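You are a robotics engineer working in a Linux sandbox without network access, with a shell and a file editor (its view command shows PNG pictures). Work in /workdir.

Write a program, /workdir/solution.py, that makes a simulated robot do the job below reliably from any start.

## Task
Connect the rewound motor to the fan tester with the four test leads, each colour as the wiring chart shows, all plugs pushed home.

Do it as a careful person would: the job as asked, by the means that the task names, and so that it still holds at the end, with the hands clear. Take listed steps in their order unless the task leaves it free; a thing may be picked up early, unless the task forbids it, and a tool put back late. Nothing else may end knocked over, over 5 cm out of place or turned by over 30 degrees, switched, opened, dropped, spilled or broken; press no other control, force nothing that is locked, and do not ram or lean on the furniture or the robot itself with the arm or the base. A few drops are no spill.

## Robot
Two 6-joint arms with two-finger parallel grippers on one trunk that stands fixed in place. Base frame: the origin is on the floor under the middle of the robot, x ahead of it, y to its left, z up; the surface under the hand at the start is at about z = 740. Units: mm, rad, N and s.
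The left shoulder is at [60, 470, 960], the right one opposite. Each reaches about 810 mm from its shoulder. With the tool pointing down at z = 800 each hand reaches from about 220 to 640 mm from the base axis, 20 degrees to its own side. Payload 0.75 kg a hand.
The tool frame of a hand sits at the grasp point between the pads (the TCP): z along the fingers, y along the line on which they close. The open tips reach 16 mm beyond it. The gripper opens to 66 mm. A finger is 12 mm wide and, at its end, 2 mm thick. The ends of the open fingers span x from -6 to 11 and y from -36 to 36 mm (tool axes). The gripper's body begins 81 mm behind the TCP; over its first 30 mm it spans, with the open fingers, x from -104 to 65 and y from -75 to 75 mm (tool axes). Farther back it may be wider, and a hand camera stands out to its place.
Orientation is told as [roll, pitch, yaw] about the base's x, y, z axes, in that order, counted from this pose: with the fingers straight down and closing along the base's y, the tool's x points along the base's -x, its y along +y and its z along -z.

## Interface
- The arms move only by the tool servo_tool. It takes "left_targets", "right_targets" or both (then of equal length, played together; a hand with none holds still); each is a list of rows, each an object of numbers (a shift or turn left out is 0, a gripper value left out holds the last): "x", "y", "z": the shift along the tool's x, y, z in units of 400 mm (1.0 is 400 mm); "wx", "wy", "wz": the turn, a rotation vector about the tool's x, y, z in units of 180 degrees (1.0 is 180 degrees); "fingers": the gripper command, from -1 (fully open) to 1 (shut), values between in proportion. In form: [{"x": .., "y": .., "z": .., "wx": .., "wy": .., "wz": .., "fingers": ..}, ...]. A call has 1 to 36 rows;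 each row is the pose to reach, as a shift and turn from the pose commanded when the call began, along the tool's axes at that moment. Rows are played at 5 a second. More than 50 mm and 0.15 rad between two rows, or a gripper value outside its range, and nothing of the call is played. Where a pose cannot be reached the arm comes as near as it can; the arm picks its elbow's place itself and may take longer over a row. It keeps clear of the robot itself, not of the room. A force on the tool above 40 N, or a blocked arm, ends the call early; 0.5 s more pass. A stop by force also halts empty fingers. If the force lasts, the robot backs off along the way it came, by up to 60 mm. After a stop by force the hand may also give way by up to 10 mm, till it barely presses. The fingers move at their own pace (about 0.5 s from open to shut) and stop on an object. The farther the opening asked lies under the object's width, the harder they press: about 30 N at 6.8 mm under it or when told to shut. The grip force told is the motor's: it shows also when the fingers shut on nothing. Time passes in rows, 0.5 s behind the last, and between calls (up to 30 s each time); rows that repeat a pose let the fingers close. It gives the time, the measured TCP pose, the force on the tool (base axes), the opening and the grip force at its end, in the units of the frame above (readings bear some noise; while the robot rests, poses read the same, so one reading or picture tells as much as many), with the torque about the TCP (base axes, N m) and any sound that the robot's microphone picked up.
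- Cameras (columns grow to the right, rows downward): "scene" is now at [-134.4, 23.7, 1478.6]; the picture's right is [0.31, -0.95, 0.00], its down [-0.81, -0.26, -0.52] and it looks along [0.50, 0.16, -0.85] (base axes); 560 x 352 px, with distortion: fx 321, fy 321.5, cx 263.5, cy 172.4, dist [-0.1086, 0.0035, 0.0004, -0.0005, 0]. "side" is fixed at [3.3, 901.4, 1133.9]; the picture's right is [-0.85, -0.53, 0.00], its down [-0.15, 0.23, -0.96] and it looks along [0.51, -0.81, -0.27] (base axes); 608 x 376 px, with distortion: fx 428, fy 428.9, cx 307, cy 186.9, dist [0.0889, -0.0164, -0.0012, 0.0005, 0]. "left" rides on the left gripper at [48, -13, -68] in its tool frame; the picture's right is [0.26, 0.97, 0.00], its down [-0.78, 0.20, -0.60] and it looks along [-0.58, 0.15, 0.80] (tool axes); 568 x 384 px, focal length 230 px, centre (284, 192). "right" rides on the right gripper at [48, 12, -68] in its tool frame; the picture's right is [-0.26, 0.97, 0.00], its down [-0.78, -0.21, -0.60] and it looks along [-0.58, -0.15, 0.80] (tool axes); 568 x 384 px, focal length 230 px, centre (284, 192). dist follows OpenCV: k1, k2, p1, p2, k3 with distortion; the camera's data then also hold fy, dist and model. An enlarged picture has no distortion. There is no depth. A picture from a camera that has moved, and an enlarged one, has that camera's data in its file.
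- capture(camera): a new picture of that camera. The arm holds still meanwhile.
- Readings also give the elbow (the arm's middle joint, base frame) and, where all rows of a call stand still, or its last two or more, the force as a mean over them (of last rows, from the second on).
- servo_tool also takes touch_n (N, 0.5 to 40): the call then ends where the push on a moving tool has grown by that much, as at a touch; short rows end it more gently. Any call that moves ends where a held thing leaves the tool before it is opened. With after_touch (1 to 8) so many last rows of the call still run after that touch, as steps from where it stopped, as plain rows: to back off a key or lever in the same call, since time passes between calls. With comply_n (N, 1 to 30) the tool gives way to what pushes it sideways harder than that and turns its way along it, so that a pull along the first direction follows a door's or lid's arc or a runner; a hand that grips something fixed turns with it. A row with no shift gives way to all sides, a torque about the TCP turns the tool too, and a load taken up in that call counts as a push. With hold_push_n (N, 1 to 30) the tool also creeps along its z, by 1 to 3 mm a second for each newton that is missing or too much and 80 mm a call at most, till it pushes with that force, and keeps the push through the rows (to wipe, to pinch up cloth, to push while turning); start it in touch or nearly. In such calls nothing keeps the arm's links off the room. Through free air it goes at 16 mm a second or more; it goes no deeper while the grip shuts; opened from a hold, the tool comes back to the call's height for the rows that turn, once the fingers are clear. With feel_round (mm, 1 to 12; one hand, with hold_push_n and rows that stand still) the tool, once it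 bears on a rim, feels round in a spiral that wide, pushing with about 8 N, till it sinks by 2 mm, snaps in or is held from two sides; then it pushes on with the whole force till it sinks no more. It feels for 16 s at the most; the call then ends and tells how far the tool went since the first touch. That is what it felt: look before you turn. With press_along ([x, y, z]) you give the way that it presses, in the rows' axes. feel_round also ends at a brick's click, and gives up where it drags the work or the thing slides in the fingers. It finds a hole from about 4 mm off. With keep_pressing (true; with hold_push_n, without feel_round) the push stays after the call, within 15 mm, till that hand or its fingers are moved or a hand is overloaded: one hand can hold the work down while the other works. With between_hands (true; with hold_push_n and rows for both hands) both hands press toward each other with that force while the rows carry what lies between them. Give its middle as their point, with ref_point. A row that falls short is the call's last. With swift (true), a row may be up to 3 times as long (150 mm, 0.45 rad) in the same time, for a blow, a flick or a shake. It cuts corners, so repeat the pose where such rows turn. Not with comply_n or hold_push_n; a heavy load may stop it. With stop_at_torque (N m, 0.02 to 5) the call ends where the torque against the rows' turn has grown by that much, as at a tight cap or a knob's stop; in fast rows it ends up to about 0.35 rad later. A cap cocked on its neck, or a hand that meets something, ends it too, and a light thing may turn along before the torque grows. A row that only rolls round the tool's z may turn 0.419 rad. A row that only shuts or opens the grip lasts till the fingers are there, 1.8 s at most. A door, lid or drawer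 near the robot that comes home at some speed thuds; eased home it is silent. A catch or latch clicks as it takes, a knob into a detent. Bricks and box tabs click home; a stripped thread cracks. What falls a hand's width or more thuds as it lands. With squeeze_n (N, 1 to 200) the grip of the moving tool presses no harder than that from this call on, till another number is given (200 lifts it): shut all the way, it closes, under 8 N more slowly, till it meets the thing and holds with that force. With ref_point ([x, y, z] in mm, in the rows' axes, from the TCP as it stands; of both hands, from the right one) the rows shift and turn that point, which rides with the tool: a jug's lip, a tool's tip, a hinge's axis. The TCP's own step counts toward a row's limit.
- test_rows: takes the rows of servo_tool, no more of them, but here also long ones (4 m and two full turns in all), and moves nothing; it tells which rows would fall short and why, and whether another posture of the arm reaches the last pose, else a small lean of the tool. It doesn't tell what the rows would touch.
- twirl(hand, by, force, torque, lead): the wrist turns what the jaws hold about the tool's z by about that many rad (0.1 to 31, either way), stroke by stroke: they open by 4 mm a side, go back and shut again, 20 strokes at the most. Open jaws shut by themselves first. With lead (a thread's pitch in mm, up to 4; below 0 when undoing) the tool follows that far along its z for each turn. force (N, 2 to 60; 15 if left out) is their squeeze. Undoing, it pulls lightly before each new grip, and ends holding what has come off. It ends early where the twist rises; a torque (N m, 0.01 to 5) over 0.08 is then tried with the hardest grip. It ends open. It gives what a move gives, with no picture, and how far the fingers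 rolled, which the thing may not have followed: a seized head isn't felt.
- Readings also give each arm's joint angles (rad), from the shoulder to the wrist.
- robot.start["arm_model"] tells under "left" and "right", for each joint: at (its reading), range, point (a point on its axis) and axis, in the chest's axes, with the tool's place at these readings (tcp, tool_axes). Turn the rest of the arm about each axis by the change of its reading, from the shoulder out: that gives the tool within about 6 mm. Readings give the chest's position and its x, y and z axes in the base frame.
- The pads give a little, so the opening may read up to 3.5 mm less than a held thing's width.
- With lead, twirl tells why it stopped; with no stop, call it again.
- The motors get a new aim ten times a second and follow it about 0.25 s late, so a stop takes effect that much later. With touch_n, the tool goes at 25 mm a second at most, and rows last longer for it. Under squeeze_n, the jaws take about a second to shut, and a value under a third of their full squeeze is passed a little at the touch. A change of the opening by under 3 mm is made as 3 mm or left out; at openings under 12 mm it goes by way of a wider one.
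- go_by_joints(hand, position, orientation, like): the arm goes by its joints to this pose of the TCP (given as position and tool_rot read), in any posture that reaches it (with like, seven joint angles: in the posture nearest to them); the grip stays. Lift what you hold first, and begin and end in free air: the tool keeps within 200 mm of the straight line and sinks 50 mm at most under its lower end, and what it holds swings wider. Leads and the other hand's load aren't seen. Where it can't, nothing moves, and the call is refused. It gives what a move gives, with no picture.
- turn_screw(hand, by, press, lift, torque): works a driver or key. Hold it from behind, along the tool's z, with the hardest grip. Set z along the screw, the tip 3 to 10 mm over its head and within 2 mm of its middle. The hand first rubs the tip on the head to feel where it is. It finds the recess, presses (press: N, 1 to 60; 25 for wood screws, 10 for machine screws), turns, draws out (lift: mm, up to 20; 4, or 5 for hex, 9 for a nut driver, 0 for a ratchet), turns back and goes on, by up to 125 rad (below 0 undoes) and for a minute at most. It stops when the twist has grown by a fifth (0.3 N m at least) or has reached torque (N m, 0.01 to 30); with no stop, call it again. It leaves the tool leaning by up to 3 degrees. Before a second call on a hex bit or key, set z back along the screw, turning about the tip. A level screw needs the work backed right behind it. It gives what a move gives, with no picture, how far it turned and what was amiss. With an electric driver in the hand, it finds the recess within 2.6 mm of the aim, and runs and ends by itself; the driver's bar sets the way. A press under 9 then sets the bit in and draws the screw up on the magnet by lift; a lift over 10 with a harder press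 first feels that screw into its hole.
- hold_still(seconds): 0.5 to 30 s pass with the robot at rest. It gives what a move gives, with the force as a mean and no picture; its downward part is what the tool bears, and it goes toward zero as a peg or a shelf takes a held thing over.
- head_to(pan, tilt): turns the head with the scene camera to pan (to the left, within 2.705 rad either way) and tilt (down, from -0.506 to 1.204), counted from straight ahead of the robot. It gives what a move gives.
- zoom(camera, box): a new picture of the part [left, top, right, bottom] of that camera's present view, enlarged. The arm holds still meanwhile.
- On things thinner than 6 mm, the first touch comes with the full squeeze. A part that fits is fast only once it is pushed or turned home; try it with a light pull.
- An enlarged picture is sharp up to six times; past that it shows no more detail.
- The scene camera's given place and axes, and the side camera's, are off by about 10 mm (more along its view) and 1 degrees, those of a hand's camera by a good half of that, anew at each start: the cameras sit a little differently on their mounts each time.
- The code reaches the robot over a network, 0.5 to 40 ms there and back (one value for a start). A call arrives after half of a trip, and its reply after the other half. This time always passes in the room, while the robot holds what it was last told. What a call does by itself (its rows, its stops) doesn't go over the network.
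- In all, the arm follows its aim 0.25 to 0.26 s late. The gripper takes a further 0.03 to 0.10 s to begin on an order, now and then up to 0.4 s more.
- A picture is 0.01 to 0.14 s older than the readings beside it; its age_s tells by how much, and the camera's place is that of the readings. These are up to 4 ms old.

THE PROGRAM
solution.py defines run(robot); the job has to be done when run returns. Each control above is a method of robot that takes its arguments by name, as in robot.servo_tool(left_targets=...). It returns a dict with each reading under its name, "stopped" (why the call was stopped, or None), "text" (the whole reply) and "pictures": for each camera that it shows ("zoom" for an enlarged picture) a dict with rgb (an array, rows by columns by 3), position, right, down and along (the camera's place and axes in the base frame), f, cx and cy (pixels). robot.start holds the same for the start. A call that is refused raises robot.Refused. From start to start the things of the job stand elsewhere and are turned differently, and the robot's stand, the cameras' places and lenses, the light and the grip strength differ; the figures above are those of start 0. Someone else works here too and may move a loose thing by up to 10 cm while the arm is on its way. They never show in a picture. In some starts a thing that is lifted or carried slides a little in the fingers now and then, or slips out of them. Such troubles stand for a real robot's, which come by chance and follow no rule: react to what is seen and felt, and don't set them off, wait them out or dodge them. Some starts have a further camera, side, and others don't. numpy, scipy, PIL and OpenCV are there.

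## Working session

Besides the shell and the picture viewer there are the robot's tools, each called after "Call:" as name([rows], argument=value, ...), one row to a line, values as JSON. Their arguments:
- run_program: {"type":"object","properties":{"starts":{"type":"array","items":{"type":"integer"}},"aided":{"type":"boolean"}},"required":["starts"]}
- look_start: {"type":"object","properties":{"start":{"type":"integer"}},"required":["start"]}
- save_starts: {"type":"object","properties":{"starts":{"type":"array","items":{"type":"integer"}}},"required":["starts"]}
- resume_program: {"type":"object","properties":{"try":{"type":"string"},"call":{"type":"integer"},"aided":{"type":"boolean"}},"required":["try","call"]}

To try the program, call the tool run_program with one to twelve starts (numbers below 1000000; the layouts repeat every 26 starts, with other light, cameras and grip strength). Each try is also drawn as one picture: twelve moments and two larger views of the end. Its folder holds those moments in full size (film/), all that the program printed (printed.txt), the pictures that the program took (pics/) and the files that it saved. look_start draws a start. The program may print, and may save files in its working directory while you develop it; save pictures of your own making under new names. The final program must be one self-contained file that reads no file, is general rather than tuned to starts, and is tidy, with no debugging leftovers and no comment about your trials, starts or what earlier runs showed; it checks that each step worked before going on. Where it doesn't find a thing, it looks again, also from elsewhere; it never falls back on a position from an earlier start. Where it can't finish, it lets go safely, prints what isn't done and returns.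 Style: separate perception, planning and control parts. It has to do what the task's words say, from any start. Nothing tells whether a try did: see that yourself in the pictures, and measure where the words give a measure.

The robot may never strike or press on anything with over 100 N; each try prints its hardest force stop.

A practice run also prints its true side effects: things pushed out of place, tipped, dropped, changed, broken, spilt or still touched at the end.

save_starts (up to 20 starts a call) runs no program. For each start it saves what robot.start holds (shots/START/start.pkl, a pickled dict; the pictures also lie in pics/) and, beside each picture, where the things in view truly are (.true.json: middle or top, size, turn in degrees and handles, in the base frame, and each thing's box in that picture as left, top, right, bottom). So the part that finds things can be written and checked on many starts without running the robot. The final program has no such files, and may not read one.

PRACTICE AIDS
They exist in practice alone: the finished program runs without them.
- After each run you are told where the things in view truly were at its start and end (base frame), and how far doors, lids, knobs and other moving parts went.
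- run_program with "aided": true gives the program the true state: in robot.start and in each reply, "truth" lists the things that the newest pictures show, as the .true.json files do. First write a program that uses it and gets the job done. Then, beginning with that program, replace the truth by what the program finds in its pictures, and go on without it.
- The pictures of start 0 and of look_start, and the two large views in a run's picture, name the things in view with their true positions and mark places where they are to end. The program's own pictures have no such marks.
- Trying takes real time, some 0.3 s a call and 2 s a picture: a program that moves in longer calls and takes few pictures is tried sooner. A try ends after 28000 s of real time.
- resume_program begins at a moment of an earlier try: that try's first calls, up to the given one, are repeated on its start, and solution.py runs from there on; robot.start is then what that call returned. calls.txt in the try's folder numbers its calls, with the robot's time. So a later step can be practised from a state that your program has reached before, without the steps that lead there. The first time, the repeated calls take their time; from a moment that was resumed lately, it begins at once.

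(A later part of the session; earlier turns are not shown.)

```bash
cd /workdir/dev; cat src/a_head.py src/b_view.py src/h_kin.py
```

```text
"""Connect the rewound motor to the fan tester with the four test leads.

The head camera finds the two socket panels and the plugs and reads the wiring chart. Each plug
is then taken from the bench by a tilted hand, lined up with its socket by that hand's camera,
pushed home and checked. Units: mm, rad, N. Poses are in the base frame unless told otherwise.
"""
import copy
import itertools
from dataclasses import dataclass, field, replace

import cv2
import numpy as np
from scipy import ndimage
from scipy.spatial.transform import Rotation

# =================================================================================================
# Geometry and the shapes of things
# =================================================================================================

DEG = np.pi / 180
BENCH_Z = 740.0
SIDES = {"left": 1, "right": -1}  # each with the sign of its y
COLOURS = ("black", "blue", "yellow", "red")

# A plug's frame: origin in the middle of its square body, x toward the pin, z up.
BODY_LENGTH, BODY_WIDTH, PIN_LENGTH, SLEEVE_LENGTH = 30.0, 13.0, 14.0, 10.0
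PIN_TIP = BODY_LENGTH / 2 + PIN_LENGTH
PLUG_Z = BENCH_Z + BODY_WIDTH / 2
PROUD_DEPTH = 10.0  # about so far the pin is in when a plug has not snapped home

# A panel's frame: origin on its face amid the sockets, x into the panel, y to the left, z up.
SOCKET_PITCH = 46.0
SOCKET_Y = SOCKET_PITCH * np.array([1.5, 0.5, -0.5, -1.5])
SOCKET_Z = BENCH_Z + 48.5
RING_RADIUS, HOLE_RADIUS = 10.55, 2.15
SIGHT_BIAS = (-1.6, 0.0, 1.3)  # where a held pin truly is, from where the hand's camera puts it

# The instruments behind their panels, as blocks: from x, to x, half width, height over the bench.
INSTRUMENT_BLOCKS = {"motor": ((0, 30, 100, 86), (30, 145, 100, 130)), "tester": ((0, 130, 105, 150),)}

FINGER_END, WIDE_OPEN = 16.0, 66.0
FINGERTIPS, DOWN = np.array([0, 0, FINGER_END]), np.array([0.0, 0.0, -1.0])
TOOL_DOWN = np.diag([-1.0, 1.0, -1.0])


def unit(vector):
    vector = np.asarray(vector, float)
    return vector / np.maximum(np.linalg.norm(vector, axis=-1, keepdims=True), 1e-9)


def wrapped(angle):
    return (angle + np.pi) % (2 * np.pi) - np.pi


def ramp(value, low, high):
    return np.clip((value - low) / (high - low), 0.0, 1.0)


def grid(*axes):
    """All combinations of the axes' values, one to a row."""
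    return np.stack(np.meshgrid(*axes, indexing="ij"), -1).reshape(-1, len(axes)).astype(float)


def turn(axes, *angles):
    """The rotation by these angles about the named axes, each carried along by those before."""
    return Rotation.from_euler(axes.upper(), angles if len(angles) > 1 else angles[0]).as_matrix()


class Pose:
    """A rigid placement. pose @ pose chains two of them, pose @ points carries points."""

    def __init__(self, position=(0, 0, 0), axes=None):
        self.position = np.array(position, float)
        self.axes = np.eye(3) if axes is None else np.array(axes, float)

    def __matmul__(self, other):
        if isinstance(other, Pose):
            return Pose(self @ other.position, self.axes @ other.axes)
        return np.asarray(other, float) @ self.axes.T + self.position

    @property
    def inverse(self):
        return Pose(-self.position @ self.axes, self.axes.T)

    @property
    def heading(self):
        return np.arctan2(self.axes[1, 0], self.axes[0, 0])

    @property
    def level(self):
        return level_pose(*self.position, self.heading)

    def shifted(self, shift):
        """This pose, moved along the axes that it is given in."""
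        return Pose(self.position + shift, self.axes)

    def stepped(self, step):
        """This pose, moved by a shift and a rotation vector in its own axes."""
        return self @ Pose(step[:3], Rotation.from_rotvec(step[3:]).as_matrix())

    def step_to(self, other):
        gap = self.inverse @ other
        return np.r_[gap.position, Rotation.from_matrix(gap.axes).as_rotvec()]


def level_pose(x, y, z, heading):
    return Pose((x, y, z), turn("z", heading))


def finger_corners(sign, opening, length=60.0):
    """Corners of one finger in the tool frame: of its end first, then of a cut this far behind."""
    corners = []
    for back in (0.0, length):
        inner, outer = opening / 2 + 0.09 * back, opening / 2 + 1.4 + 0.442 * back
        near, far = 5.06 + 0.217 * back, -5.06 - 0.316 * back
        corners += [(x, sign * y, FINGER_END - back)
                    for x, y in ((near, inner), (far, inner), (far, outer), (near, outer))]
    return np.array(corners)


def rounded_body(radius=1.5):
    """Points on the eight rounded corners of a plug's body."""
    half = np.array([BODY_LENGTH, BODY_WIDTH, BODY_WIDTH]) / 2 - radius
    octant = unit(grid(*[range(4)] * 3)[1:]) * radius + half
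    return (grid(*[(-1, 1)] * 3)[:, None] * octant).reshape(-1, 3)


def turned_part(*cuts):
    """Points on circles about the x axis, each given as (x, radius)."""
    angle = np.linspace(0, 2 * np.pi, 24, endpoint=False)
    return np.array([(x, r * np.cos(a), r * np.sin(a)) for x, r in cuts for a in angle])


PLUG_BODY = rounded_body()
PLUG_PIN = turned_part((BODY_LENGTH / 2, 2.0), (PIN_TIP - 2, 2.0), (PIN_TIP, 0.5))
PLUG_SLEEVE = turned_part((-BODY_LENGTH / 2, 4.2), (-BODY_LENGTH / 2 - SLEEVE_LENGTH, 3.0))
PLUG_CORD = turned_part((-BODY_LENGTH / 2 - SLEEVE_LENGTH + 1, 3.0), (-45, 8.0))


# =================================================================================================
# Perception: pictures and outline fitting
# =================================================================================================

class View:
    """A picture with its camera's pose (x right, y down, z along the view)."""

    def __init__(self, picture, camera=None, tool=None, opening=None):
        self.rgb = np.asarray(picture["rgb"], np.float32)
        axes = np.stack([picture["right"], picture["down"], picture["along"]], 1)
        self.camera = camera or Pose(picture["position"], Rotation.from_matrix(axes).as_matrix())
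        self.focal = np.array([picture["f"], picture.get("fy") or picture["f"]])
        self.centre = np.array([picture["cx"], picture["cy"]]) - 0.5
        self.bulge = 0.0 if picture.get("dist") is None else picture["dist"][0]
        self.size = np.array(self.rgb.shape[1::-1])
        self.tool = tool
        self.clear = np.ones(self.rgb.shape[:2], np.float32)
        if opening is not None:
            for sign in (1, -1):
                self.hide(tool @ finger_corners(sign, opening, 72.0), 0.3)

    def project(self, points):
        local = self.camera.inverse @ points
        flat = local[..., :2] / np.maximum(local[..., 2:], 1.0)
        if self.bulge:
            flat = flat * (1 + self.bulge * np.minimum((flat ** 2).sum(-1, keepdims=True), 2.0))
        return flat * self.focal + self.centre

    def rays(self, pixels):
        flat = (np.asarray(pixels, float) - self.centre) / self.focal
        return np.concatenate([flat, np.ones_like(flat[..., :1])], -1) @ self.camera.axes.T

    def on_plane(self, pixels, plane, axis):
        """Where the pixels' rays meet the plane across this axis of a pose, in that pose's frame."""
        origin, rays = plane.inverse @ self.camera.position, self.rays(pixels) @ plane.axes
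        return origin - rays * (origin[axis] / rays[..., axis:axis + 1])

    def scale_at(self, point):
        """Pixels to a millimetre at this point."""
        return self.focal[0] / max((self.camera.inverse @ point)[2], 1.0)

    def silhouette(self, points, margin=0.0):
        """Mask of the convex shape spanned by the points, grown by a margin in mm."""
        mask = np.zeros(self.clear.shape, np.uint8)
        hull = np.round(cv2.convexHull(self.project(points).astype(np.float32)) * 8).astype(np.int32)
        cv2.fillConvexPoly(mask, hull, 1, shift=3)
        if margin:
            width = 2 * round(margin * self.scale_at(points.mean(0))) + 1
            cv2.polylines(mask, [hull], True, 1, min(width, 99), shift=3)
        return mask.astype(np.float32)

    def hide(self, points, margin):
        """Mark what the convex shape covers as not to be relied on."""
        self.clear = self.clear * (1 - self.silhouette(points, margin))

    def warp(self, image, points):
        """The image at a two-dimensional array of points; 0 outside the picture."""
        return sample(image, self.project(points))


def sample(image, pixels):
    """The image between its pixels, at an array of places of any shape; 0 outside."""
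    places = np.asarray(pixels, np.float32).reshape(-1, 2)
    count = len(places)
    places = np.pad(places, ((0, -count % 512), (0, 0))).reshape(-1, 512, 2)
    if not count:
        return np.zeros(np.shape(pixels)[:-1] + image.shape[2:], np.float32)
    values = cv2.remap(image, np.clip(places, -1e4, 1e4), None, cv2.INTER_LINEAR)
    return values.reshape((-1,) + image.shape[2:])[:count].reshape(np.shape(pixels)[:-1] + image.shape[2:])


def blurred(image, sigma):
    return cv2.GaussianBlur(image, (0, 0), sigma)


@dataclass
class Edges:
    """Points of a model's outline in one view; the image falls off along their normals."""
    view: View
    image: np.ndarray
    points: np.ndarray
    normals: np.ndarray
    least_step: float


def outline_normals(view, pose, points, tangents, outward):
    """Unit normals, in the picture, of an outline with these tangents and outward directions."""
    here = view.project(pose @ points)
    along = unit(view.project(pose @ (points + 0.01 * tangents)) - here)
    normals = along[:, ::-1] * (1, -1)
    side = ((view.project(pose @ (points + 0.01 * outward)) - here) * normals).sum(1)
    return normals * np.sign(side)[:, None]


def convex_outline(view, pose, cloud, spacing):
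    """Evenly spread points of a convex shape's outline, with their normals in the picture."""
    pixels = view.project(pose @ cloud)
    order = cv2.convexHull(pixels.astype(np.float32), returnPoints=False)[:, 0]
    order = np.r_[order, order[0]]
    sides = np.diff(pixels[order], axis=0)
    run = np.r_[0, np.cumsum(np.linalg.norm(sides, axis=1))]
    at = np.arange(0, run[-1], max(spacing * view.scale_at(pose.position), 1.5))
    points = np.stack([np.interp(at, run, cloud[order, axis]) for axis in range(3)], 1)
    normals = unit(sides[np.searchsorted(run, at, "right") - 1])[:, ::-1] * (1, -1)
    side = ((view.project(pose @ points) - pixels.mean(0)) * normals).sum(1)
    return points, normals * np.sign(side)[:, None]


def search_edges(edges, pose, reach):
    """For each outline point the sharpest fall of the image within reach (mm) along its normal.

    Returns the pixels found, whether each point can be seen, and whether it showed an edge.
    """
    view = edges.view
    half = max(2.5, reach * view.scale_at(pose @ edges.points.mean(0)))
    offsets = np.arange(-np.ceil(half) - 2, np.ceil(half) + 2.1, 0.5)
    start = view.project(pose @ edges.points)
    lines = start[:, None] + offsets[:, None] * edges.normals[:, None]
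    across = edges.normals[:, None, ::-1] * (1, -1)
    profile = sum(sample(edges.image, lines + k * across) for k in (-1, 0, 1)) / 3
    usable = ndimage.minimum_filter1d(sample(view.clear, lines), 7, axis=1) > 0.9
    fall = -ndimage.gaussian_filter1d(profile, 1.8, axis=1, order=1, mode="nearest") * 6
    fall = np.where(usable, fall, 0.0)
    best = (fall * (1 - 0.3 * (offsets / half) ** 2))[:, 3:-3].argmax(1) + 3
    rows = np.arange(len(best))
    before, peak, after = (fall[rows, best + k] for k in (-1, 0, 1))
    between = np.clip((before - after) / np.minimum(2 * (before - 2 * peak + after), -1e-9), -1, 1)
    found = start + (offsets[best] + 0.5 * between)[:, None] * edges.normals
    good = (peak > edges.least_step) & usable[rows, best - 1] & usable[rows, best + 1]
    return found, usable[:, len(offsets) // 2], good


@dataclass
class Fit:
    """A fitted pose, the share of the visible outline that agrees with it, and how much did."""
    pose: Pose
    share: float
    count: int


def fit_outline(outline, guess, spread, reaches, prior=None, tolerance=0.35):
    """Move a model till its outline lies on the pictures' edges.

    outline(pose) gives a list of Edges. spread is the doubt (mm, rad) in the prior pose along its
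    own axes. The search narrows through the reaches (mm); tolerance (mm) is what counts as agreeing.
    """
    pose, prior, stiffness = guess, prior or guess, 1 / np.asarray(spread, float)
    visible, agreeing = 0, 0
    for reach in reaches:
        matches, visible = [], 0
        for edges in outline(pose):
            if len(edges.points):
                found, seen, good = search_edges(edges, pose, reach)
                visible += (seen | good).sum()
                scale = edges.view.scale_at(pose @ edges.points.mean(0))
                matches.append((edges.view, edges.points[good], found[good], edges.normals[good] / scale))
        if sum(len(match[1]) for match in matches) < 6:
            return Fit(pose, 0.0, 0)

        def misses(trial):
            return np.concatenate([((view.project(trial @ points) - found) * normals).sum(1)
                                   for view, points, found, normals in matches])

        for narrowing in (1.0, 0.5, 0.25, 0.15):
            miss = misses(pose)
            slopes = np.stack([misses(pose.stepped(s)) - miss for s in np.eye(6) * 1e-4], 1) / 1e-4
            width = max(reach * narrowing, 0.4 * tolerance)
            weight = 1 / (1 + (miss / width) ** 2) / (width + tolerance)
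            step = np.linalg.lstsq(np.r_[slopes * weight[:, None], np.diag(stiffness)],
                                   np.r_[-miss * weight, pose.step_to(prior) * stiffness], rcond=None)[0]
            pose = pose.stepped(step)
        agreeing = int((np.abs(misses(pose)) < tolerance).sum())
    return Fit(pose, agreeing / max(visible, 1), agreeing)


def calibrate_hand_camera(picture, stated, opening):
    """The hand camera's true pose in the tool frame, from its stated one and the open fingers' outline."""
    view = View(picture, stated)
    darkness = -blurred(view.rgb.max(2), 0.7)
    points, tangents, outward = [], [], []
    for sign in (1, -1):
        corners = finger_corners(sign, opening, 1.0)
        for first, second, length, count, out in ((3, 7, 32, 14, (1, sign, 0)), (1, 5, 50, 14, (-1, 0, 0)),
                                                  (0, 1, 1, 6, (0, 0, 1))):
            run = (corners[second] - corners[first]) * length
            points += [corners[first] + run * part for part in np.linspace(0.12, 0.9, count)]
            tangents += [unit(run)] * count
            outward += [out] * count
    points, tangents, outward = np.array(points), np.array(tangents), np.array(outward, float)

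    def outline(pose):
        return [Edges(view, darkness, points, outline_normals(view, pose, points, tangents, outward), 10.0)]

    fit = fit_outline(outline, Pose(), (6, 6, 6, 0.012, 0.012, 0.012), (12, 8, 4, 2, 1, 1), tolerance=0.2)
    return fit.pose.inverse @ stated, fit.share


# =================================================================================================
# Planning: the arms' kinematics
# =================================================================================================

SHOULDERS = {side: np.array([60.0, 470.0 * sign, 960.0]) for side, sign in SIDES.items()}
UPPER_ARM, FOREARM, HAND_LENGTH = 305.8, 300.0, 200.0
JOINT_SLACK = np.array([0.008, 0.028, 0.02, 0.022, 0.012, 0.03])
JOINT_FRICTION = np.array([0.003, 0.012, 0.007, 0.0055, 0.008, 0.0045])  # as the bend that it holds
JOINT_STIFFNESS = np.array([60e3, 250e3, 270e3, 25e3, 70e3, 10e3])  # N mm to a radian


def joint_angles(side, pose):
    """Waist, upper arm's lean, elbow, forearm roll, wrist bend and wrist roll for a tool pose.

    Where the wrist lies out of reach, the arm is told as stretched toward it.
    """
    x, y, z = pose.position - HAND_LENGTH * pose.axes[:, 2] - SHOULDERS[side]
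    span, waist, slope = np.linalg.norm((x, y, z)), np.arctan2(y, x), np.arctan2(np.hypot(x, y), z)
    raised, dropped = (np.arccos(np.clip((a * a + span * span - b * b) / (2 * a * span), -1, 1))
                       for a, b in ((UPPER_ARM, FOREARM), (FOREARM, UPPER_ARM)))
    hand = turn("zy", waist, slope + dropped).T @ pose.axes
    return np.array([waist, slope - raised, raised + dropped, np.arctan2(hand[1, 2], hand[0, 2]),
                     np.arccos(np.clip(hand[2, 2], -1, 1)), np.arctan2(hand[2, 1], -hand[2, 0])])


def arm_frames(side, joints):
    """The poses of elbow, wrist and tool at these joint angles."""
    waist, lean, elbow, *hand = joints
    upper = Pose(SHOULDERS[side], turn("zy", waist, lean)) @ Pose((0, 0, UPPER_ARM), turn("y", elbow))
    wrist = upper @ Pose((0, 0, FOREARM), turn("zyz", *hand))
    return upper, wrist, wrist @ Pose((0, 0, HAND_LENGTH))


def jacobian(side, pose):
    """How the tool's position and its turn about the base's axes change with each joint."""
    joints = joint_angles(side, pose)
    here = arm_frames(side, joints)[2]
    steps = np.array([here.step_to(arm_frames(side, joints + nudge)[2]) for nudge in np.eye(6) * 1e-5]) / 1e-5
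    return np.r_[here.axes @ steps.T[:3], here.axes @ steps.T[3:]]
```

```bash
cd /workdir/dev; cat src/i_plan.py src/m_arm.py
```

```text
# =================================================================================================
# Planning: grasps, approaches and routes
# =================================================================================================

TILTS = np.array([20, 25, 30, 15, 35]) * DEG
ROLLS = np.arange(-40, 41, 5) * DEG
SKEWS = np.array([0, -15, 15, -30, 30]) * DEG
WRIGGLES = np.array([12, 7, 4]) * DEG
SOCKET_OPENING = 24.0
LAYOVER_COST, TOW_COST = 25.0, 10.0
PIN_HANDLE = 28.0


@dataclass
class Box:
    """An obstacle, by its lowest and highest corner in a pose's frame."""
    pose: Pose
    low: tuple
    high: tuple

    @property
    def corners(self):
        return self.pose @ grid(*zip(self.low, self.high))

    def distance(self, points):
        """How near the points come; below 0 if one is inside."""
        local = self.pose.inverse @ points
        beyond = np.maximum(self.low - local, local - self.high)
        return (np.linalg.norm(np.maximum(beyond, 0), axis=-1) + np.minimum(beyond.max(-1), 0)).min()


ROBOT_DECK = Box(Pose(), (-400, -700, 0), (172, 700, 833))


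def obstacles(panels, but=None):
    """The robot's deck, the instruments and the plugs in them, but for one given as (instrument, socket)."""
    boxes, foot = [ROBOT_DECK], BENCH_Z - SOCKET_Z
    for panel in panels:
        boxes += [Box(panel.pose, (near, -half, foot), (far, half, foot + top))
                  for near, far, half, top in INSTRUMENT_BLOCKS[panel.name]]
        boxes += [Box(panel.pose, (-42, SOCKET_Y[k] - 7, -7), (0, SOCKET_Y[k] + 7, 7))
                  for k in panel.plugs if (panel.name, k) != but]
    return boxes


def block(low, high):
    """Points that fill a box, about 14 mm apart."""
    return grid(*[np.linspace(a, b, int((b - a) / 14) + 2) for a, b in zip(low, high)])


def hand_points(side):
    """Points that fill the fingers, and the rest of a hand with its cameras, in the tool frame."""
    fingers = [finger_corners(sign, SOCKET_OPENING, back) for sign in (1, -1) for back in range(15, 100, 14)]
    camera = Pose((48, -13 * SIDES[side], -68), turn("y", -37 * DEG))
    body = [block((-36, -76, -112), (36, 76, -81)), block((-104, -24, -140), (65, 24, -94)),
            block((-32, -32, -225), (32, 32, -112)), camera @ block((-22, -26, -28), (22, 26, 2))]
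    return np.concatenate(fingers), np.concatenate(body)


HAND_POINTS = {side: hand_points(side) for side in SIDES}


def clearance(side, tool, boxes, doubt=0.0):
    """How far the hand and forearm keep from the boxes and from what lies on the bench.

    The fingers, which the camera guides, count as farther off than they are, and the rest as
    nearer by the doubt.
    """
    elbow, wrist, _ = arm_frames(side, joint_angles(side, tool))
    forearm = np.linspace(wrist.position, elbow.position, 12)
    fingers, body = (tool @ points for points in HAND_POINTS[side])
    gaps = [(box.distance(fingers) + 6, box.distance(body) - doubt, box.distance(forearm) - 35) for box in boxes]
    return min(body[:, 2].min() - BENCH_Z - 6, np.min(gaps))


def strain(side, tool):
    """0 for a pose well within the arm's joint ranges, rising to infinity at their ends."""
    waist, lean, elbow, forearm_roll, bend, wrist_roll = joint_angles(side, tool)
    room = np.array([elbow - 0.33, 1.36 - lean, 2.8 - elbow, bend - 0.15, 2.15 - bend,
                     2.4 - abs(forearm_roll), 2.98 - abs(wrist_roll), 1.9 - abs(waist)])
    return np.inf if room.min() < 0 else (ramp(room, 0.3, 0) ** 2).sum() * 3


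def risk(side, tools, boxes, doubt=0.0):
    """The cost of working at these tool poses: infinite if one can't be reached or collides."""
    cost, gap = max(strain(side, tool) for tool in tools), np.inf
    for tool in tools:
        if cost == np.inf or (gap := min(gap, clearance(side, tool, boxes, doubt))) < 5:
            return np.inf
    return cost + 8 * ramp(gap, 26, 5) ** 2


def cheapest(options):
    """Of the (cost, choice) pairs the one with the least cost; (infinity, None) if there is none."""
    return min(options, key=lambda option: option[0], default=(np.inf, None))


@dataclass
class Grasp:
    """How a hand takes a lying plug: leaning back over the cable (tilt), aside (roll), and askew.

    The fingertips come down this far ahead of the body's middle. A grasp that is towing serves
    only to draw the plug out of a tight place, by its body or by its pin.
    """
    side: str
    tilt: float
    roll: float = 0.0
    skew: float = 0.0
    ahead: float = 0.0
    towing: bool = False

    @property
    def by_pin(self):
        return self.ahead > BODY_LENGTH / 2

    @property
    def opening(self):
        skew, roll = np.abs(np.sin((self.skew, self.roll)))
        return 16 + 10 * skew if self.by_pin else 23 + 16 * skew + 7 * roll

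    @property
    def rise(self):
        """How much higher the middle between the open fingertips is than the lower one."""
        return self.opening / 2 * abs(np.sin(self.roll))

    @property
    def squared(self):
        """This grasp once the fingers have closed and squared the plug up."""
        return replace(self, roll=self.roll * self.by_pin, skew=np.pi * round(self.skew / np.pi))

    @property
    def held(self):
        """The held plug's pose in the tool frame."""
        return self.squared.tool(Pose()).inverse

    def tool(self, plug, above=0.0):
        """The tool's pose with the open fingers astride the plug, or this far above that."""
        tips = (self.ahead - 1, 3 * np.sin(self.roll) * np.cos(self.skew), above - 3 + self.rise)
        lean = turn("zxy", self.skew, self.roll, -self.tilt) @ TOOL_DOWN
        return plug.level @ Pose(tips, lean) @ Pose((0, 0, -FINGER_END))

    def standoff(self, plug):
        """The tool's pose for a first look at the plug."""
        return self.tool(plug, 15.0) @ Pose((15, 0, -116))


def plug_roll(plug):
    """How far the plug's uppermost face is rolled out of the level."""
    return wrapped(4 * np.arctan2(plug.axes[2, 1], plug.axes[2, 2])) / 4


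def lookout(side, face, socket, roll):
    """The tool's pose from which its camera sees past a held plug to the row of sockets."""
    plug = facing(face, socket, roll, 40.0, 95.0).shifted(face.axes[:, 1] * SIDES[side] * 22)
    return plug @ Grasp(side, 28 * DEG).held.inverse


def overlook(side, face):
    """The tool's pose for a first look at a panel, well clear of it."""
    return face @ Pose((-125, SIDES[side] * 45, 160), turn("y", -35 * DEG) @ TOOL_DOWN)


@dataclass
class Approach:
    """How far a plug is rolled about its pin at the socket, and how far to each side of that when pushed."""
    roll: float
    wriggle: float


def plan_insertion(side, held, face, socket, boxes):
    """The best way to bring a plug so held into a socket: (cost, approach).

    The farther the line of the push passes from the shoulder, the less hard the arm can push.
    """
    lever = abs((face.inverse @ SHOULDERS[side])[1] - SOCKET_Y[socket])
    rolls, wriggles = grid(ROLLS, WRIGGLES).T
    costs = (rolls / (30 * DEG)) ** 2 + (WRIGGLES[0] - wriggles) / DEG + (max(lever - 430, 0) / 55) ** 2
    options = []
    for cost, roll, wriggle in sorted(zip(costs, rolls, wriggles)):
        if cost < min(cheapest(options)[0], LAYOVER_COST):
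            plugs = [facing(face, socket, roll + swing, -PIN_LENGTH - 2) for swing in (-wriggle, wriggle)]
            tools = [plug @ held.inverse for plug in (*plugs, facing(face, socket, roll, 15))]
            cost += risk(side, [*tools, lookout(side, face, socket, roll)], boxes)
            options.append((cost, Approach(roll, wriggle)))
    return cheapest(options)


def plan_grasp(plain, plug, boxes):
    """The best way to take a lying plug by rolling and skewing a plain grasp: (cost, grasp).

    Fingers that are rolled too far would close on the body's edges, or over the pin.
    """
    rolls, skews = grid(ROLLS, SKEWS).T
    awry = np.abs(0.55 * rolls if plain.by_pin else rolls * np.cos(plain.skew) - plug_roll(plug))
    costs = (awry / (14 * DEG)) ** 2 + (rolls / (28 * DEG)) ** 2 + (skews / (14 * DEG)) ** 2
    options = []
    for cost, roll, skew in sorted(zip(np.where(awry < 21 * DEG, costs, np.inf), rolls, skews)):
        if cost < cheapest(options)[0]:
            grasp = replace(plain, roll=roll, skew=plain.skew + skew)
            tools = [grasp.tool(plug), grasp.tool(plug, 30), grasp.tool(plug, 60), grasp.standoff(plug)]
            options.append((cost + risk(grasp.side, tools, boxes, doubt=11.0), grasp))
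    return cheapest(options)


def plan_connection(plug, face, socket, boxes, failed=()):
    """The best grasp with which a lying plug can be brought into a socket: (cost, grasp).

    A grasp from which the plug has to be laid down again on its way costs LAYOVER_COST more.
    """
    options = []
    for tilt, side in itertools.product(TILTS, SIDES):
        cost = ((tilt - TILTS[0]) / (8 * DEG)) ** 2 + 4 * sum((g.side, g.tilt) == (side, tilt) for g in failed)
        cost += min(plan_insertion(side, Grasp(side, tilt).held, face, socket, boxes)[0], LAYOVER_COST)
        if cost < cheapest(options)[0]:
            grasp_cost, grasp = plan_grasp(Grasp(side, tilt), plug, boxes)
            options.append((cost + grasp_cost, grasp))
    return cheapest(options)


def plan_tow(plug, boxes, failed=(), covered=False):
    """The best grasp, of the body or the pin and from either end, for towing a plug: (cost, grasp).

    Fingers at the pin lean away from the body. They alone can take a plug that lies under a cord.
    """
    ways = [] if covered else [(0, tilt, skew) for tilt in (15, 35, 0) for skew in (0, 180)]
    ways += [(PIN_HANDLE, 15, 180), (PIN_HANDLE, -15, 0), (PIN_HANDLE, 30, 180), (PIN_HANDLE, -30, 0)]
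    options = []
    for (ahead, tilt, skew), side in itertools.product(ways, SIDES):
        plain = Grasp(side, tilt * DEG, 0.0, skew * DEG, ahead, towing=True)
        cost = 2 * plain.by_pin + sum(2 * (g.ahead == ahead) + 3 * ((g.side, g.tilt) == (side, plain.tilt)) for g in failed)
        if cost < cheapest(options)[0]:
            grasp_cost, grasp = plan_grasp(plain, plug, boxes)
            options.append((cost + grasp_cost, grasp))
    return cheapest(options)


def plan_regrasp(face, socket, boxes, failed=()):
    """The best way to take a plug that stands in a socket: (cost, (grasp, approach))."""
    options = []
    for tilt, side in itertools.product(TILTS, SIDES):
        cost, approach = plan_insertion(side, Grasp(side, tilt).held, face, socket, boxes)
        cost += ((tilt - TILTS[0]) / (8 * DEG)) ** 2 + 3 * sum(g.side == side for g in failed)
        options.append((cost, (Grasp(side, tilt), approach)))
    return cheapest(options)


def plan_pickup(plug, face, socket, boxes, failed, covered=False):
    """The grasp for a lying plug, or None.

    A plug that lies too tight or under a cord, or that withstands other tries, is towed.
    """
    cost, grasp = plan_connection(plug, face, socket, boxes, failed)
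    excess = cost - min(plan_regrasp(face, socket, boxes)[0], LAYOVER_COST)
    if len(failed) in ((0, 1, 3) if covered else (2, 4)):
        excess = np.inf
    if excess > TOW_COST:
        tow_cost, tow = plan_tow(plug, boxes, failed, covered)
        if tow_cost + TOW_COST < excess:
            return tow
    return grasp if cost < np.inf else None


def plan_lift(grasp, tool, plug, boxes):
    """Tool poses that lift a plug. If there is room, its free end is first drawn out from under any cord."""
    drawn = plug.level.axes[:, 0] * (45 if grasp.by_pin else -28)
    for shifts in ([(0, 0, 8), drawn + (0, 0, 10), drawn + (0, 0, 77)], [(0, 0, 32), drawn / 2 + (0, 0, 77)]):
        path = [tool.shifted(shift) for shift in shifts]
        if risk(grasp.side, path[1:], boxes, doubt=11.0) < np.inf:
            return path
    return [tool.shifted((0, 0, 77))]


def plan_layover(side, tool, held, face, socket, boxes, clutter):
    """A place to lay a held plug, from where it can go to its socket; None if there is none.

    clutter(plug) tells from 0 to 1 how much already lies about a place.
    """
    near, present = facing(face, socket, 0.0, 110.0).position, (tool @ held).heading
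    headings = (present, *np.array((0, -45, 45, -90, 90)) * DEG)
    places = [level_pose(x, y, PLUG_Z, heading)
              for x, y, heading in grid(np.arange(270, 460, 20), np.arange(-250, 451, 20), headings)]
    places.sort(key=lambda plug: np.linalg.norm(plug.position - near) + 1200 * clutter(plug)
                + 70 * abs(wrapped(plug.heading - present)))
    free = (plug for plug in places
            if risk(side, [plug.shifted((0, 0, above)) @ held.inverse for above in (0, 50)], boxes, doubt=15.0) < 2)
    least, options = plan_regrasp(face, socket, boxes)[0], []
    for plug in itertools.islice(free, 20):
        options.append((plan_connection(plug, face, socket, boxes)[0], plug))
        if options[-1][0] < least + 3:
            break
    return cheapest(options)[1]


def joint_path(side, poses):
    """Tool poses at short steps while the joints go evenly from each of these poses to the next."""
    path = []
    for first, second in itertools.pairwise(joint_angles(side, pose) for pose in poses):
        count = int(np.abs(second - first) @ (16, 14, 10, 7, 8, 6)) + 1
        path += [arm_frames(side, joints)[2] for joints in np.linspace(first, second, count + 1)[1:]]
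    return path


def plan_route(side, start, goal, boxes):
    """Tool poses that lead to a goal round the boxes, by the least detour up and toward the robot."""
    wanted = min(45.0, *(clearance(side, pose, boxes) - 2 for pose in (start, goal)))
    floor = min(start.position[2], goal.position[2], BENCH_Z + 100) - 5
    detours = grid((0, 60, 130), (0, 60, 130), (0, 60, 120))
    routes = []
    for rise, descent, back in sorted(detours, key=lambda detour: detour @ (1, 1, 1.2)):
        vias = [start.shifted((0, 0, rise)), goal.shifted((0, 0, descent))]
        if back:
            middle = joint_path(side, vias)
            vias.insert(1, middle[len(middle) // 2].shifted((-back, 0, 0)))
        if all(strain(side, via) < np.inf or via.position.tolist() == end.position.tolist()
               for via, end in zip(vias, (start, start, goal) if back else (start, goal))):
            path = joint_path(side, [start, *vias, goal])
            lack = max(max(wanted - clearance(side, pose, boxes), floor - pose.position[2]) for pose in path)
            routes.append((lack, path))
            if lack <= 0:
                break
    return cheapest(routes)[1]

# =================================================================================================
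# Control: cameras and arms
# =================================================================================================

class Setback(Exception):
    """A step did not work out."""


class Listener:
    """Passes calls on to the robot, and counts the snaps of plugs that its microphone hears."""

    def __init__(self, robot):
        self.robot, self.start, self.snaps = robot, robot.start, 0

    def __getattr__(self, control):
        def call(**arguments):
            try:
                reply = getattr(self.robot, control)(**arguments)
            except self.robot.Refused as refusal:
                raise Setback(f"{control} was refused: {refusal}") from refusal
            self.snaps += any(line.startswith("heard") and "snap" in line for line in reply["text"].splitlines())
            trace(control, reply)  #DBG
            return reply
        return call


def cube(centre, half):
    return centre + grid(*[(-half, half)] * 3)


def zoom_on(robot, name, present, points):
    """An enlarged picture of the part of a camera's present view that holds the points."""
    pixels = np.clip(present.project(points), 0, present.size)
    low, high = pixels.min(0), pixels.max(0)
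    extent = present.size * np.clip(((high - low) / present.size).max(), 1 / 6, 1.0)
    corner = np.clip((low + high - extent) / 2, 0, present.size - extent)
    return robot.zoom(camera=name, box=[int(v) for v in np.r_[corner, corner + extent]])["pictures"]["zoom"]


class Head:
    """The head with the scene camera. Things truly lie by the shift from where it sees them."""

    def __init__(self, robot):
        self.robot, self.angles, self.present, self.shift = robot, None, None, np.zeros(3)

    def aim(self, pan, tilt):
        if self.angles != (pan, tilt):
            self.robot.head_to(pan=pan, tilt=tilt)
            self.angles, self.present = (pan, tilt), View(self.robot.capture(camera="scene")["pictures"]["scene"])

    def look(self, points):
        """A view enlarged about the points."""
        picture = zoom_on(self.robot, "scene", self.present, points - self.shift)
        return View(picture, View(picture).camera.shifted(self.shift))


class Arm:
    """One arm with its gripper and camera. Every move is counted from the measured pose.

    The hand is truly turned a few degrees from its reading; twist holds that turn as last seen.
    """

    def __init__(self, robot, side):
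        self.robot, self.side, self.twist = robot, side, Pose()
        self.read(robot.start)
        self.lens = robot.start["pictures"][side]
        self.mount = self.reading.inverse @ View(self.lens).camera

    @property
    def pose(self):
        return self.reading @ self.twist

    def read(self, reply):
        axes = Rotation.from_euler("xyz", reply[f"{self.side}_tool_rot"]).as_matrix() @ TOOL_DOWN
        self.reading = Pose(reply[f"{self.side}_position"], axes)
        self.opening = reply[f"{self.side}_grip_width"]
        self.holding = self.opening > 1.0 and reply[f"{self.side}_grip_force"] > 5
        self.force = np.array(reply[f"{self.side}_contact_force"], float)

    def calibrate(self):
        """Find where the hand's camera truly sits, from the open fingers. Tells if that worked."""
        picture = self.robot.capture(camera=self.side)["pictures"][self.side]
        mount, share = calibrate_hand_camera(picture, self.mount, self.opening)
        log("calibrate", self.side, share)  #DBG
        if share > 0.8:
            self.mount = mount
        return share > 0.8

    def true_up(self, seen, axes):
        """Correct the twist so that a thing seen at this pose gets its known axes; returns its pose."""
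        relative = self.pose.inverse @ seen
        self.twist = Pose(axes=self.reading.axes.T @ axes @ relative.axes.T)
        return self.pose @ relative

    def look(self, points=None):
        """A view from the hand's camera: all of it, or enlarged about the points."""
        if points is None:
            picture = self.robot.capture(camera=self.side)["pictures"][self.side]
        else:
            picture = zoom_on(self.robot, self.side, View(self.lens, self.pose @ self.mount), points)
        return View(picture, self.pose @ self.mount, self.pose, self.opening)

    def play(self, poses, opening=None, stride=40.0, **options):
        """Pass through the poses in rows no longer than the stride. Returns why it stopped, or None.

        Rows are shorter where the arm is nearly straight, since a fast elbow reads as a force there.
        """
        poses = [pose @ self.twist.inverse for pose in poses]
        while poses:
            rows, last = [], self.reading
            while poses and len(rows) < 36:
                step = last.step_to(poses[0])
                bend = abs(joint_angles(self.side, poses[0])[2] - joint_angles(self.side, last)[2])
                parts = np.ceil(max(np.linalg.norm(step[:3]) / stride, np.linalg.norm(step[3:]) / 0.13, bend / 0.1))
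                last = last.stepped(step / parts) if parts > 1 else poses.pop(0)
                row = self.reading.step_to(last) / np.repeat((400, np.pi), 3)
                rows.append(dict(zip(("x", "y", "z", "wx", "wy", "wz"), row.tolist())))
                if opening is not None:
                    rows[-1]["fingers"] = float(np.clip(1 - opening / 33, -1, 1))
            reply = self.robot.servo_tool(**{f"{self.side}_targets": rows}, **options)
            self.read(reply)
            if reply["stopped"] or (poses and np.linalg.norm(self.reading.step_to(last)[:3]) > 60):
                return reply["stopped"] or "the arm fell short"
        return None

    def go(self, *poses, **options):
        """Pass through the poses in free air."""
        stopped = self.play(poses, **options)
        if stopped:
            raise Setback(f"the {self.side} arm was stopped: {stopped}")

    def settle(self, goal, tolerance, tries=3):
        """Go to a near pose, and nudge the soft joints on till the readings agree with it."""
        for _ in range(tries):
            step = self.pose.step_to(goal)
            if np.linalg.norm(step[:3]) < tolerance and np.linalg.norm(step[3:]) < 0.02:
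                break
            self.go(goal, stride=15.0)

    def grip(self, opening, **options):
        return self.play([self.pose] * 4, opening, **options)

    def edge_to(self, goal, onward, point, tolerance, tries=6):
        """Go to a near pose so that every joint comes in from the side that a move onward needs.

        The joints' friction then holds them all back alike each time, and they go on without slack.
        It is done again till a point of the tool is on its line onward within the tolerance. A miss
        that is left after two tries is half chance, so only half of it is made up for.
        """
        for attempt in range(tries):
            aim = goal if attempt < 2 else goal.stepped(goal.step_to(self.pose) / 2)
            joints = joint_angles(self.side, aim @ self.twist.inverse)
            lead = wrapped(joint_angles(self.side, aim.shifted(4 * onward) @ self.twist.inverse) - joints)
            run_up = lead + np.where(lead < 0, -1, 1) * JOINT_SLACK
            self.go(*[arm_frames(self.side, joints - part * run_up)[2] @ self.twist for part in (1, 1, 0.5, 0.15, 0)])
            log("  edge", self.pose @ point - goal @ point, goal.step_to(self.pose)[3:] / DEG)  #DBG
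            if np.linalg.norm(np.cross(self.pose @ point - goal @ point, onward)) < tolerance:
                break

    def land(self, goal, heights):
        """Come down through these heights over a pose, till the fingers bear lightly on something."""
        free = self.force[2]
        for height in heights:
            stopped = self.play([goal.shifted((0, 0, height))], stride=4.0, touch_n=15)
            log("  land", height, self.pose.position - goal.position, self.force[2] - free, bool(stopped))  #DBG
            if stopped or self.force[2] - free > 6:
                break


class Push:
    """A push along a line through a point, from the hand's present pose.

    The joints are soft, so their aims are set ahead by as much as the wanted force bends them,
    and by their friction where they turn back. The readings err, so a point that is held fast
    seems to move as the hand rolls about it; sway holds by how much to a radian, as last felt.
    """

    def __init__(self, arm, direction, point):
        self.arm, self.direction, self.start, self.aim = arm, direction, arm.reading, arm.reading
        self.point, self.roll = arm.reading.inverse @ point, 0.0
        self.joints = joint_angles(arm.side, arm.reading)
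        self.lead = self.ways = self.ways_to(arm.reading.shifted(4 * direction))
        self.sway, self.strokes = np.zeros(3), []

    @property
    def shift(self):
        return self.arm.reading @ self.point - self.start @ self.point

    @property
    def travel(self):
        return (self.shift - self.roll * self.sway) @ self.direction

    def ways_to(self, place):
        return np.sign(wrapped(joint_angles(self.arm.side, place) - self.joints))

    def apply(self, force, travel, roll=None):
        """Push with this force from so far along the line, and so far rolled about it.

        Returns why the arm was stopped, or None.
        """
        arm, pivot, roll = self.arm, Pose(self.start @ self.point), self.roll if roll is None else roll
        step = np.r_[travel * self.direction + roll * self.sway, roll * self.direction]
        place = pivot.stepped(step) @ pivot.inverse @ self.start
        if roll != self.roll:
            self.ways = self.ways_to(place)
        self.joints, self.roll = joint_angles(arm.side, place), roll
        wrench = force * np.r_[self.direction, np.cross(place.axes @ self.point, self.direction)]
        ahead = jacobian(arm.side, place).T @ wrench / JOINT_STIFFNESS + JOINT_FRICTION * (self.ways - self.lead)
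        aim = arm_frames(arm.side, self.joints + ahead)[2]
        change, self.aim = self.aim.inverse @ aim, aim
        return arm.play([arm.reading @ change @ arm.twist])

    def stroke(self, force, roll):
        """Roll over to this angle while pushing, and feel the sway. Returns why the arm was stopped, or None."""
        self.strokes = self.strokes or [np.r_[self.roll, self.shift]]
        stopped = self.apply(force, self.travel, roll)
        self.strokes.append(np.r_[roll, self.shift])
        if len(self.strokes) > 2:
            zigzag = np.diff(self.strokes[-3:], 2, axis=0)[0]
            self.sway = np.clip(zigzag[1:] / zigzag[0], -35, 35)
        return stopped
```

```bash
cd /workdir/dev; cat src/p_skills.py
```

```text
# =================================================================================================
# Control: taking a plug and putting it into a socket
# =================================================================================================

def holds_plug(arm):
    return BODY_WIDTH - 4 < arm.opening < BODY_WIDTH + 1.5


def sight_plug(arm, colour, expected):
    """The plug near its expected pose as the hand's camera sees it, and whether a cord lies over it."""
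    view = arm.look(cube(expected.position, 75))
    found = find_plugs(view, colour, expected.position[:2], (100, 100))
    log("sight", [(s, p.position - expected.position, wrapped(p.heading - expected.heading) / DEG) for s, p in found])  #DBG
    for _, plug in found:
        askew = wrapped(2 * (plug.heading - expected.heading)) / 2
        if np.linalg.norm(plug.position - expected.position) < 85 and abs(askew) < 25 * DEG:
            guess = level_pose(*plug.position, expected.heading + askew)
            plug, view = refit_plug(arm, colour, guess, rough=True)
            if plug is not guess:
                if lies_reversed(view, colour, plug):
                    plug = plug @ Pose(axes=turn("z", np.pi))
                return plug, lies_under_cord(view, colour, plug)
    raise Setback(f"the {colour} plug is not where it was seen")


def refit_plug(arm, colour, plug, rough=False):
    """The lying plug's pose from a close look, and that view. The pose stays if the look tells nothing."""
    spread = (10, 10, 8, 0.05, 0.05, 0.2) if rough else (4, 4, 3, 0.05, 0.05, 0.05)
    for reach, window in ((15, 32), (36, 52)) if rough else ((15, 22),):
        view = arm.look(cube(plug.position, window))
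        fit = fit_lying_plug(view, colour, plug, spread, reach)
        log("refit", fit.pose.position, Rotation.from_matrix(fit.pose.axes).as_euler("ZXY") / DEG, fit.share, fit.count)  #DBG
        dbg(view, "plug", plugpts(view, fit.pose))  #DBG
        if fit.share > 0.55 and fit.count > 30:
            return fit.pose, view
    return plug, view


def get_astride(arm, colour, grasp, plug):
    """From above, lower the open fingers to the bench at both sides of the plug.

    Where they land on something, such as another lead, they try a little farther along. Returns
    about the pose that the plug will have in the tool frame.
    """
    for shift, highest in ((0, 4), (3, 4), (-2, 4)) if grasp.by_pin else ((0, 4), (-7, 5), (6, 6.5)):
        trial = replace(grasp, ahead=grasp.ahead + shift)
        arm.settle(trial.tool(plug, 28), 3.0, 2)
        plug, _ = refit_plug(arm, colour, plug)
        arm.edge_to(trial.tool(plug, 17), DOWN, FINGERTIPS, 1.5, 3)
        arm.land(trial.tool(plug), np.arange(4.5, -5, -1.5))
        plug, _ = refit_plug(arm, colour, plug)
        along, aside, above = (arm.pose @ FINGERTIPS - trial.tool(plug) @ FINGERTIPS) @ plug.level.axes
        log("astride", along, aside, above, arm.force)  #DBG
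        if abs(along) < (3.5 if grasp.by_pin else 6) and abs(aside) < 6 and above < highest:
            return trial.held @ Pose((-along, 0, -above))
        arm.go(arm.pose.shifted((0, 0, 36)), stride=10.0)
    raise Setback(f"the fingers did not get astride the {colour} plug")


def take_plug(arm, colour, grasp, plug, boxes):
    """From the grasp's standoff, pick the sighted plug up. Returns about its pose in the tool frame."""
    arm.settle(grasp.tool(plug, 55), 4.0, 2)
    plug, view = refit_plug(arm, colour, plug, rough=True)
    if lies_reversed(view, colour, plug):
        raise Setback(f"the {colour} plug lies the other way round")
    if abs(plug_roll(plug)) > 15 * DEG and not grasp.by_pin:
        cost, suited = plan_grasp(grasp.squared, plug, boxes)
        log("ROLLED", plug_roll(plug) / DEG, cost, suited and suited.roll / DEG)  #DBG
        if cost < np.inf:
            grasp = suited
            arm.go(grasp.tool(plug, 55), opening=grasp.opening)
            plug, _ = refit_plug(arm, colour, plug, rough=True)
    held = get_astride(arm, colour, grasp, plug)
    arm.play([arm.pose.shifted(0.7 * grasp.rise * grasp.by_pin * DOWN)] * 4, 0.0, squeeze_n=10)
    log("soft width", arm.opening, arm.force)  #DBG
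    arm.grip(0.0, squeeze_n=200)
    log("width", arm.opening, arm.force)  #DBG
    if not arm.holding or arm.opening > BODY_WIDTH + 6:
        arm.grip(grasp.opening)
        raise Setback(f"the fingers did not close on the {colour} plug alone")
    arm.go(*plan_lift(grasp, arm.pose, plug, boxes), stride=12.0)
    return held


def let_go(arm):
    """Lower what the hand holds till it touches, and open the fingers."""
    if arm.holding:
        arm.play([arm.pose.shifted((arm.pose.position[2] - BENCH_Z + 10) * DOWN)], stride=4.0, touch_n=4)
    if arm.opening < SOCKET_OPENING - 3:
        arm.grip(SOCKET_OPENING)


def refit_held(arm, colour, held):
    """The held plug's pose in the tool frame from a close look, and that view."""
    view = arm.look(cube(arm.pose @ held @ (8, 0, 0), 16))
    fit = fit_held_plug(view, colour, held)
    log("held", fmt(held.step_to(fit.pose)), "abs", fmt(Grasp("left", 20 * DEG).held.step_to(fit.pose)), fit.share, fit.count)  #DBG
    dbg(view, "held", plugpts(view, arm.pose @ fit.pose))  #DBG
    if not holds_plug(arm) or fit.count < 20 or fit.share < 0.5 or fit.pose.axes[2, 0] > np.sin(43 * DEG):
        raise Setback(f"the {colour} plug does not sit well in the fingers")
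    return fit.pose, view


def refit_standing(arm, colour, plug):
    """The pose of a plug in its socket from a close look. It keeps the axes given."""
    view = arm.look(cube(plug.position, 26))
    fit = fit_lying_plug(view, colour, plug, (10, 10, 10, 0.4, 0.05, 0.05))
    log("standing fit", fit.pose.position, Rotation.from_matrix(fit.pose.axes).as_euler("ZYX") / DEG, fit.share, fit.count)  #DBG
    dbg(view, "plug", plugpts(view, fit.pose))  #DBG
    if fit.share < 0.45:
        raise Setback(f"the {colour} plug is not seen in its socket")
    return Pose(fit.pose.position, plug.axes)


def sight_bare_panel(arm, panel):
    """A panel's pose as the empty hand sees it from the overlook, or None if its words are not read."""
    face = panel.pose
    for doubt in (45, 5):
        view = arm.look(face @ grid((-doubt, doubt), (-110 - doubt, 110 + doubt), (-20, 40)))
        face, _, read = locate_sockets(view, panel, face)
    return arm.true_up(face, panel.pose.axes) if read else None


class Insertion:
    """Brings a held plug from the lookout into its socket.

    face is the panel's pose as this hand sees it, which is some millimetres from the head's.
    """

    def __init__(self, arm, colour, held, panel, socket, approach):
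        self.arm, self.colour, self.held = arm, colour, held
        self.panel, self.socket, self.roll, self.wriggle = panel, socket, approach.roll, approach.wriggle
        self.face, self.bias, self.snaps = panel.pose, np.array(SIGHT_BIAS), arm.robot.snaps

    @property
    def snapped(self):
        return self.arm.robot.snaps > self.snaps

    @property
    def inward(self):
        return self.face.axes[:, 0]

    @property
    def tip(self):
        """The pin's tip from the middle of the hole's mouth, in the panel's axes."""
        seen = self.face.inverse @ self.arm.pose @ self.held @ (PIN_TIP, 0, 0)
        return seen + self.bias - (0, SOCKET_Y[self.socket], 0)

    def tool_at(self, gap):
        return facing(self.face @ Pose(-self.bias), self.socket, self.roll, gap) @ self.held.inverse

    def start_push(self):
        """A push into the panel at the pin's tip or, once that is inside, at the hole's mouth."""
        return Push(self.arm, self.inward, self.arm.pose @ self.held @ (PIN_TIP - max(self.tip[0], 0), 0, 0))

    def insert(self):
        """Put the held plug into the socket, push it home and let go."""
        self.sight_panel()
        self.come_near()
        for _ in range(8):
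            if self.line_up():
                push = self.start_push()
                if self.enter(push):
                    self.panel.plugs[self.socket] = self.colour
                    self.panel.proud.add(self.socket)
                    return self.seat(push)
                self.back_off(push)
        raise Setback(f"the {self.colour} plug's pin did not find its hole")

    def reseat(self):
        """With open fingers, take hold of the plug that stands proud in the socket, push it home and let go."""
        self.sight_panel()
        plug = facing(self.face, self.socket, self.roll, -PROUD_DEPTH)
        for above in (45, 18):
            self.arm.settle(plug.shifted((0, 0, above)) @ self.held.inverse, 2.0)
            plug = refit_standing(self.arm, self.colour, plug)
        self.arm.edge_to(plug.shifted((0, 0, 14)) @ self.held.inverse, DOWN, FINGERTIPS, 1.5, 3)
        self.arm.go(plug @ self.held.inverse, stride=4.0)
        self.arm.grip(0.0)
        self.seat(self.start_push())

    def seat(self, push):
        """Press the plug home and let go."""
        try:
            if self.arm.holding:
                self.press(push)
        finally:
            self.arm.grip(SOCKET_OPENING)
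            if self.snapped:
                self.panel.proud.discard(self.socket)

    def sight_panel(self):
        """Find the row of sockets, looking again from higher up while its words are hidden."""
        for shift in ((0, 0, 35), (0, -45 * SIDES[self.arm.side], 0), None):
            view = self.arm.look(self.face @ grid((-15, 15), (-125, 125), (-30, 45)))
            hide_plug(view, self.arm.pose @ self.held)
            face, likeness, read = locate_sockets(view, self.panel, self.face)
            if read or (not shift and likeness > 0.8):
                self.face = self.arm.true_up(face, self.face.axes)
                log("twist", fmt(Pose().step_to(self.arm.twist)))  #DBG
                return
            if shift:
                self.arm.go(self.arm.pose.shifted(self.face.axes @ shift), stride=15.0)
        raise Setback(f"the {self.panel.name}'s sockets are not where they were seen")

    def measure(self):
        """Look at the plug and the sockets anew. Tells if enough of the sockets was seen."""
        wide = self.arm.look(self.face @ grid((0,), (-85, 85), (-15, 15)))
        self.held, close = refit_held(self.arm, self.colour, self.held)
        for view in (wide, close):
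            hide_plug(view, self.arm.pose @ self.held)
            hide_standing_plugs(view, self.face, self.panel.plugs.keys() - {self.socket})
        shifts = sorted(grid(*[(0, 7, -7, 14, -14)] * 2, (0,)), key=np.linalg.norm)
        fit = best_fit((fit_sockets([close, wide], self.face @ Pose(shift), (4, 4, 4, 0.015, 0.015, 0.015),
                                    (6, 4, 2, 1, 1)) for shift in shifts), 0.6)
        dbg(close, "near", ringpts(fit.pose) + plugpts(close, self.arm.pose @ self.held)); dbg(wide, "wide", ringpts(fit.pose))  #DBG
        log("measure", fmt(self.face.step_to(fit.pose)), fit.share, fit.count)  #DBG
        seen = fit.share > 0.35 and fit.count >= 15
        if seen:
            self.face = fit.pose
        log("  tip", self.tip)  #DBG
        return seen

    def leeway(self):
        """The extra gap to keep while the hand has still to turn, since the readings' error changes with that."""
        return max(45 * np.linalg.norm(self.arm.pose.step_to(self.tool_at(0))[3:]) - 4, 0)

    def come_near(self):
        """Come down before the socket and find it again, stepping aside where a finger hides it."""
        gap = 15 + self.leeway()
        for aside in (0, 8, 14):
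            shift = -aside * SIDES[self.arm.side] * self.face.axes[:, 1]
            self.arm.settle(self.tool_at(gap).shifted(shift), 4.0, 2)
            if self.measure():
                return
        raise Setback(f"the {self.panel.name}'s sockets are out of sight")

    def line_up(self):
        """Bring the pin just before the hole. Tells if it is seen there."""
        self.arm.edge_to(self.tool_at(5 + self.leeway()), self.inward, self.held @ (PIN_TIP, 0, 0), 0.6)
        self.measure()
        return np.linalg.norm(self.tip[1:]) < 1.0 and self.tip[0] > -9

    def enter(self, push):
        """Ease the pin in, with little force if it misses. Tells if it went in."""
        gap = -self.tip[0]
        for depth in (-1.0, 1.5, 3.5, 5.5, 7.0):
            stopped = push.apply(0.6 * max(depth, 0), gap + depth)
            log("  enter", depth, self.tip, self.arm.force @ self.face.axes)  #DBG
            if stopped or (depth > 2 and self.tip[0] < depth - 2.8):
                break
        log("entered?", self.tip, self.arm.force @ self.face.axes)  #DBG
        return self.tip[0] > 3.0

    def back_off(self, push):
        """Draw back from a miss. A pin that stands on the face shows how deep the camera misjudges it."""
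        try:
            self.measure()
            if abs(self.tip[0]) < 3:
                sight = (self.arm.pose @ self.held @ (PIN_TIP, 0, 0) - self.arm.pose @ self.arm.mount.position) @ self.face.axes
                self.bias -= 0.5 * sight * (self.tip[0] - 0.5) / sight[0]
            log("MISSED, bias", self.bias, self.tip)  #DBG
        finally:
            push.apply(0, push.travel)
            self.arm.edge_to(self.tool_at(8), -self.inward, FINGERTIPS, np.inf)
        self.measure()

    def press(self, push):
        """Push while rolling the plug to and fro till it snaps home, and let the arm go slack again.

        The rolling frees the pin of its friction, so that it creeps in under less force than would
        slide the instrument. The force is only raised as far as that creeping needs.
        """
        farthest = push.travel + np.clip(PIN_LENGTH - self.tip[0], 5, PIN_LENGTH) + 14
        force, pace, travels = 3.0, 0.3 + 2.4 * self.wriggle, [push.travel] * 2
        for stroke in range(70):
            part = min((stroke + 1) / 4, 1)
            stopped = push.stroke(part * force, part * self.wriggle * (-1) ** stroke)
            travels.append(push.travel)
            log("  press", force, push.travel, push.sway @ self.face.axes * 0.42, self.arm.force @ self.face.axes)  #DBG
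            if stopped or self.snapped or push.travel > farthest:
                break
            force = np.clip(force + np.clip(pace - (travels[-1] - travels[-3]) / 2, -0.5, 0.4), 3, 20)
        log("PUSH", self.panel.name, self.socket, self.arm.side, "snap", int(self.snapped), "F", force, "strokes", stroke + 1, "travel", push.travel - travels[0])  #DBG
        if not stopped:
            if not self.snapped:
                push.stroke(3, 0.0)
            push.apply(0, push.travel - 0.3 * force)
        log("  slack", self.tip, self.arm.force @ self.face.axes)  #DBG
```

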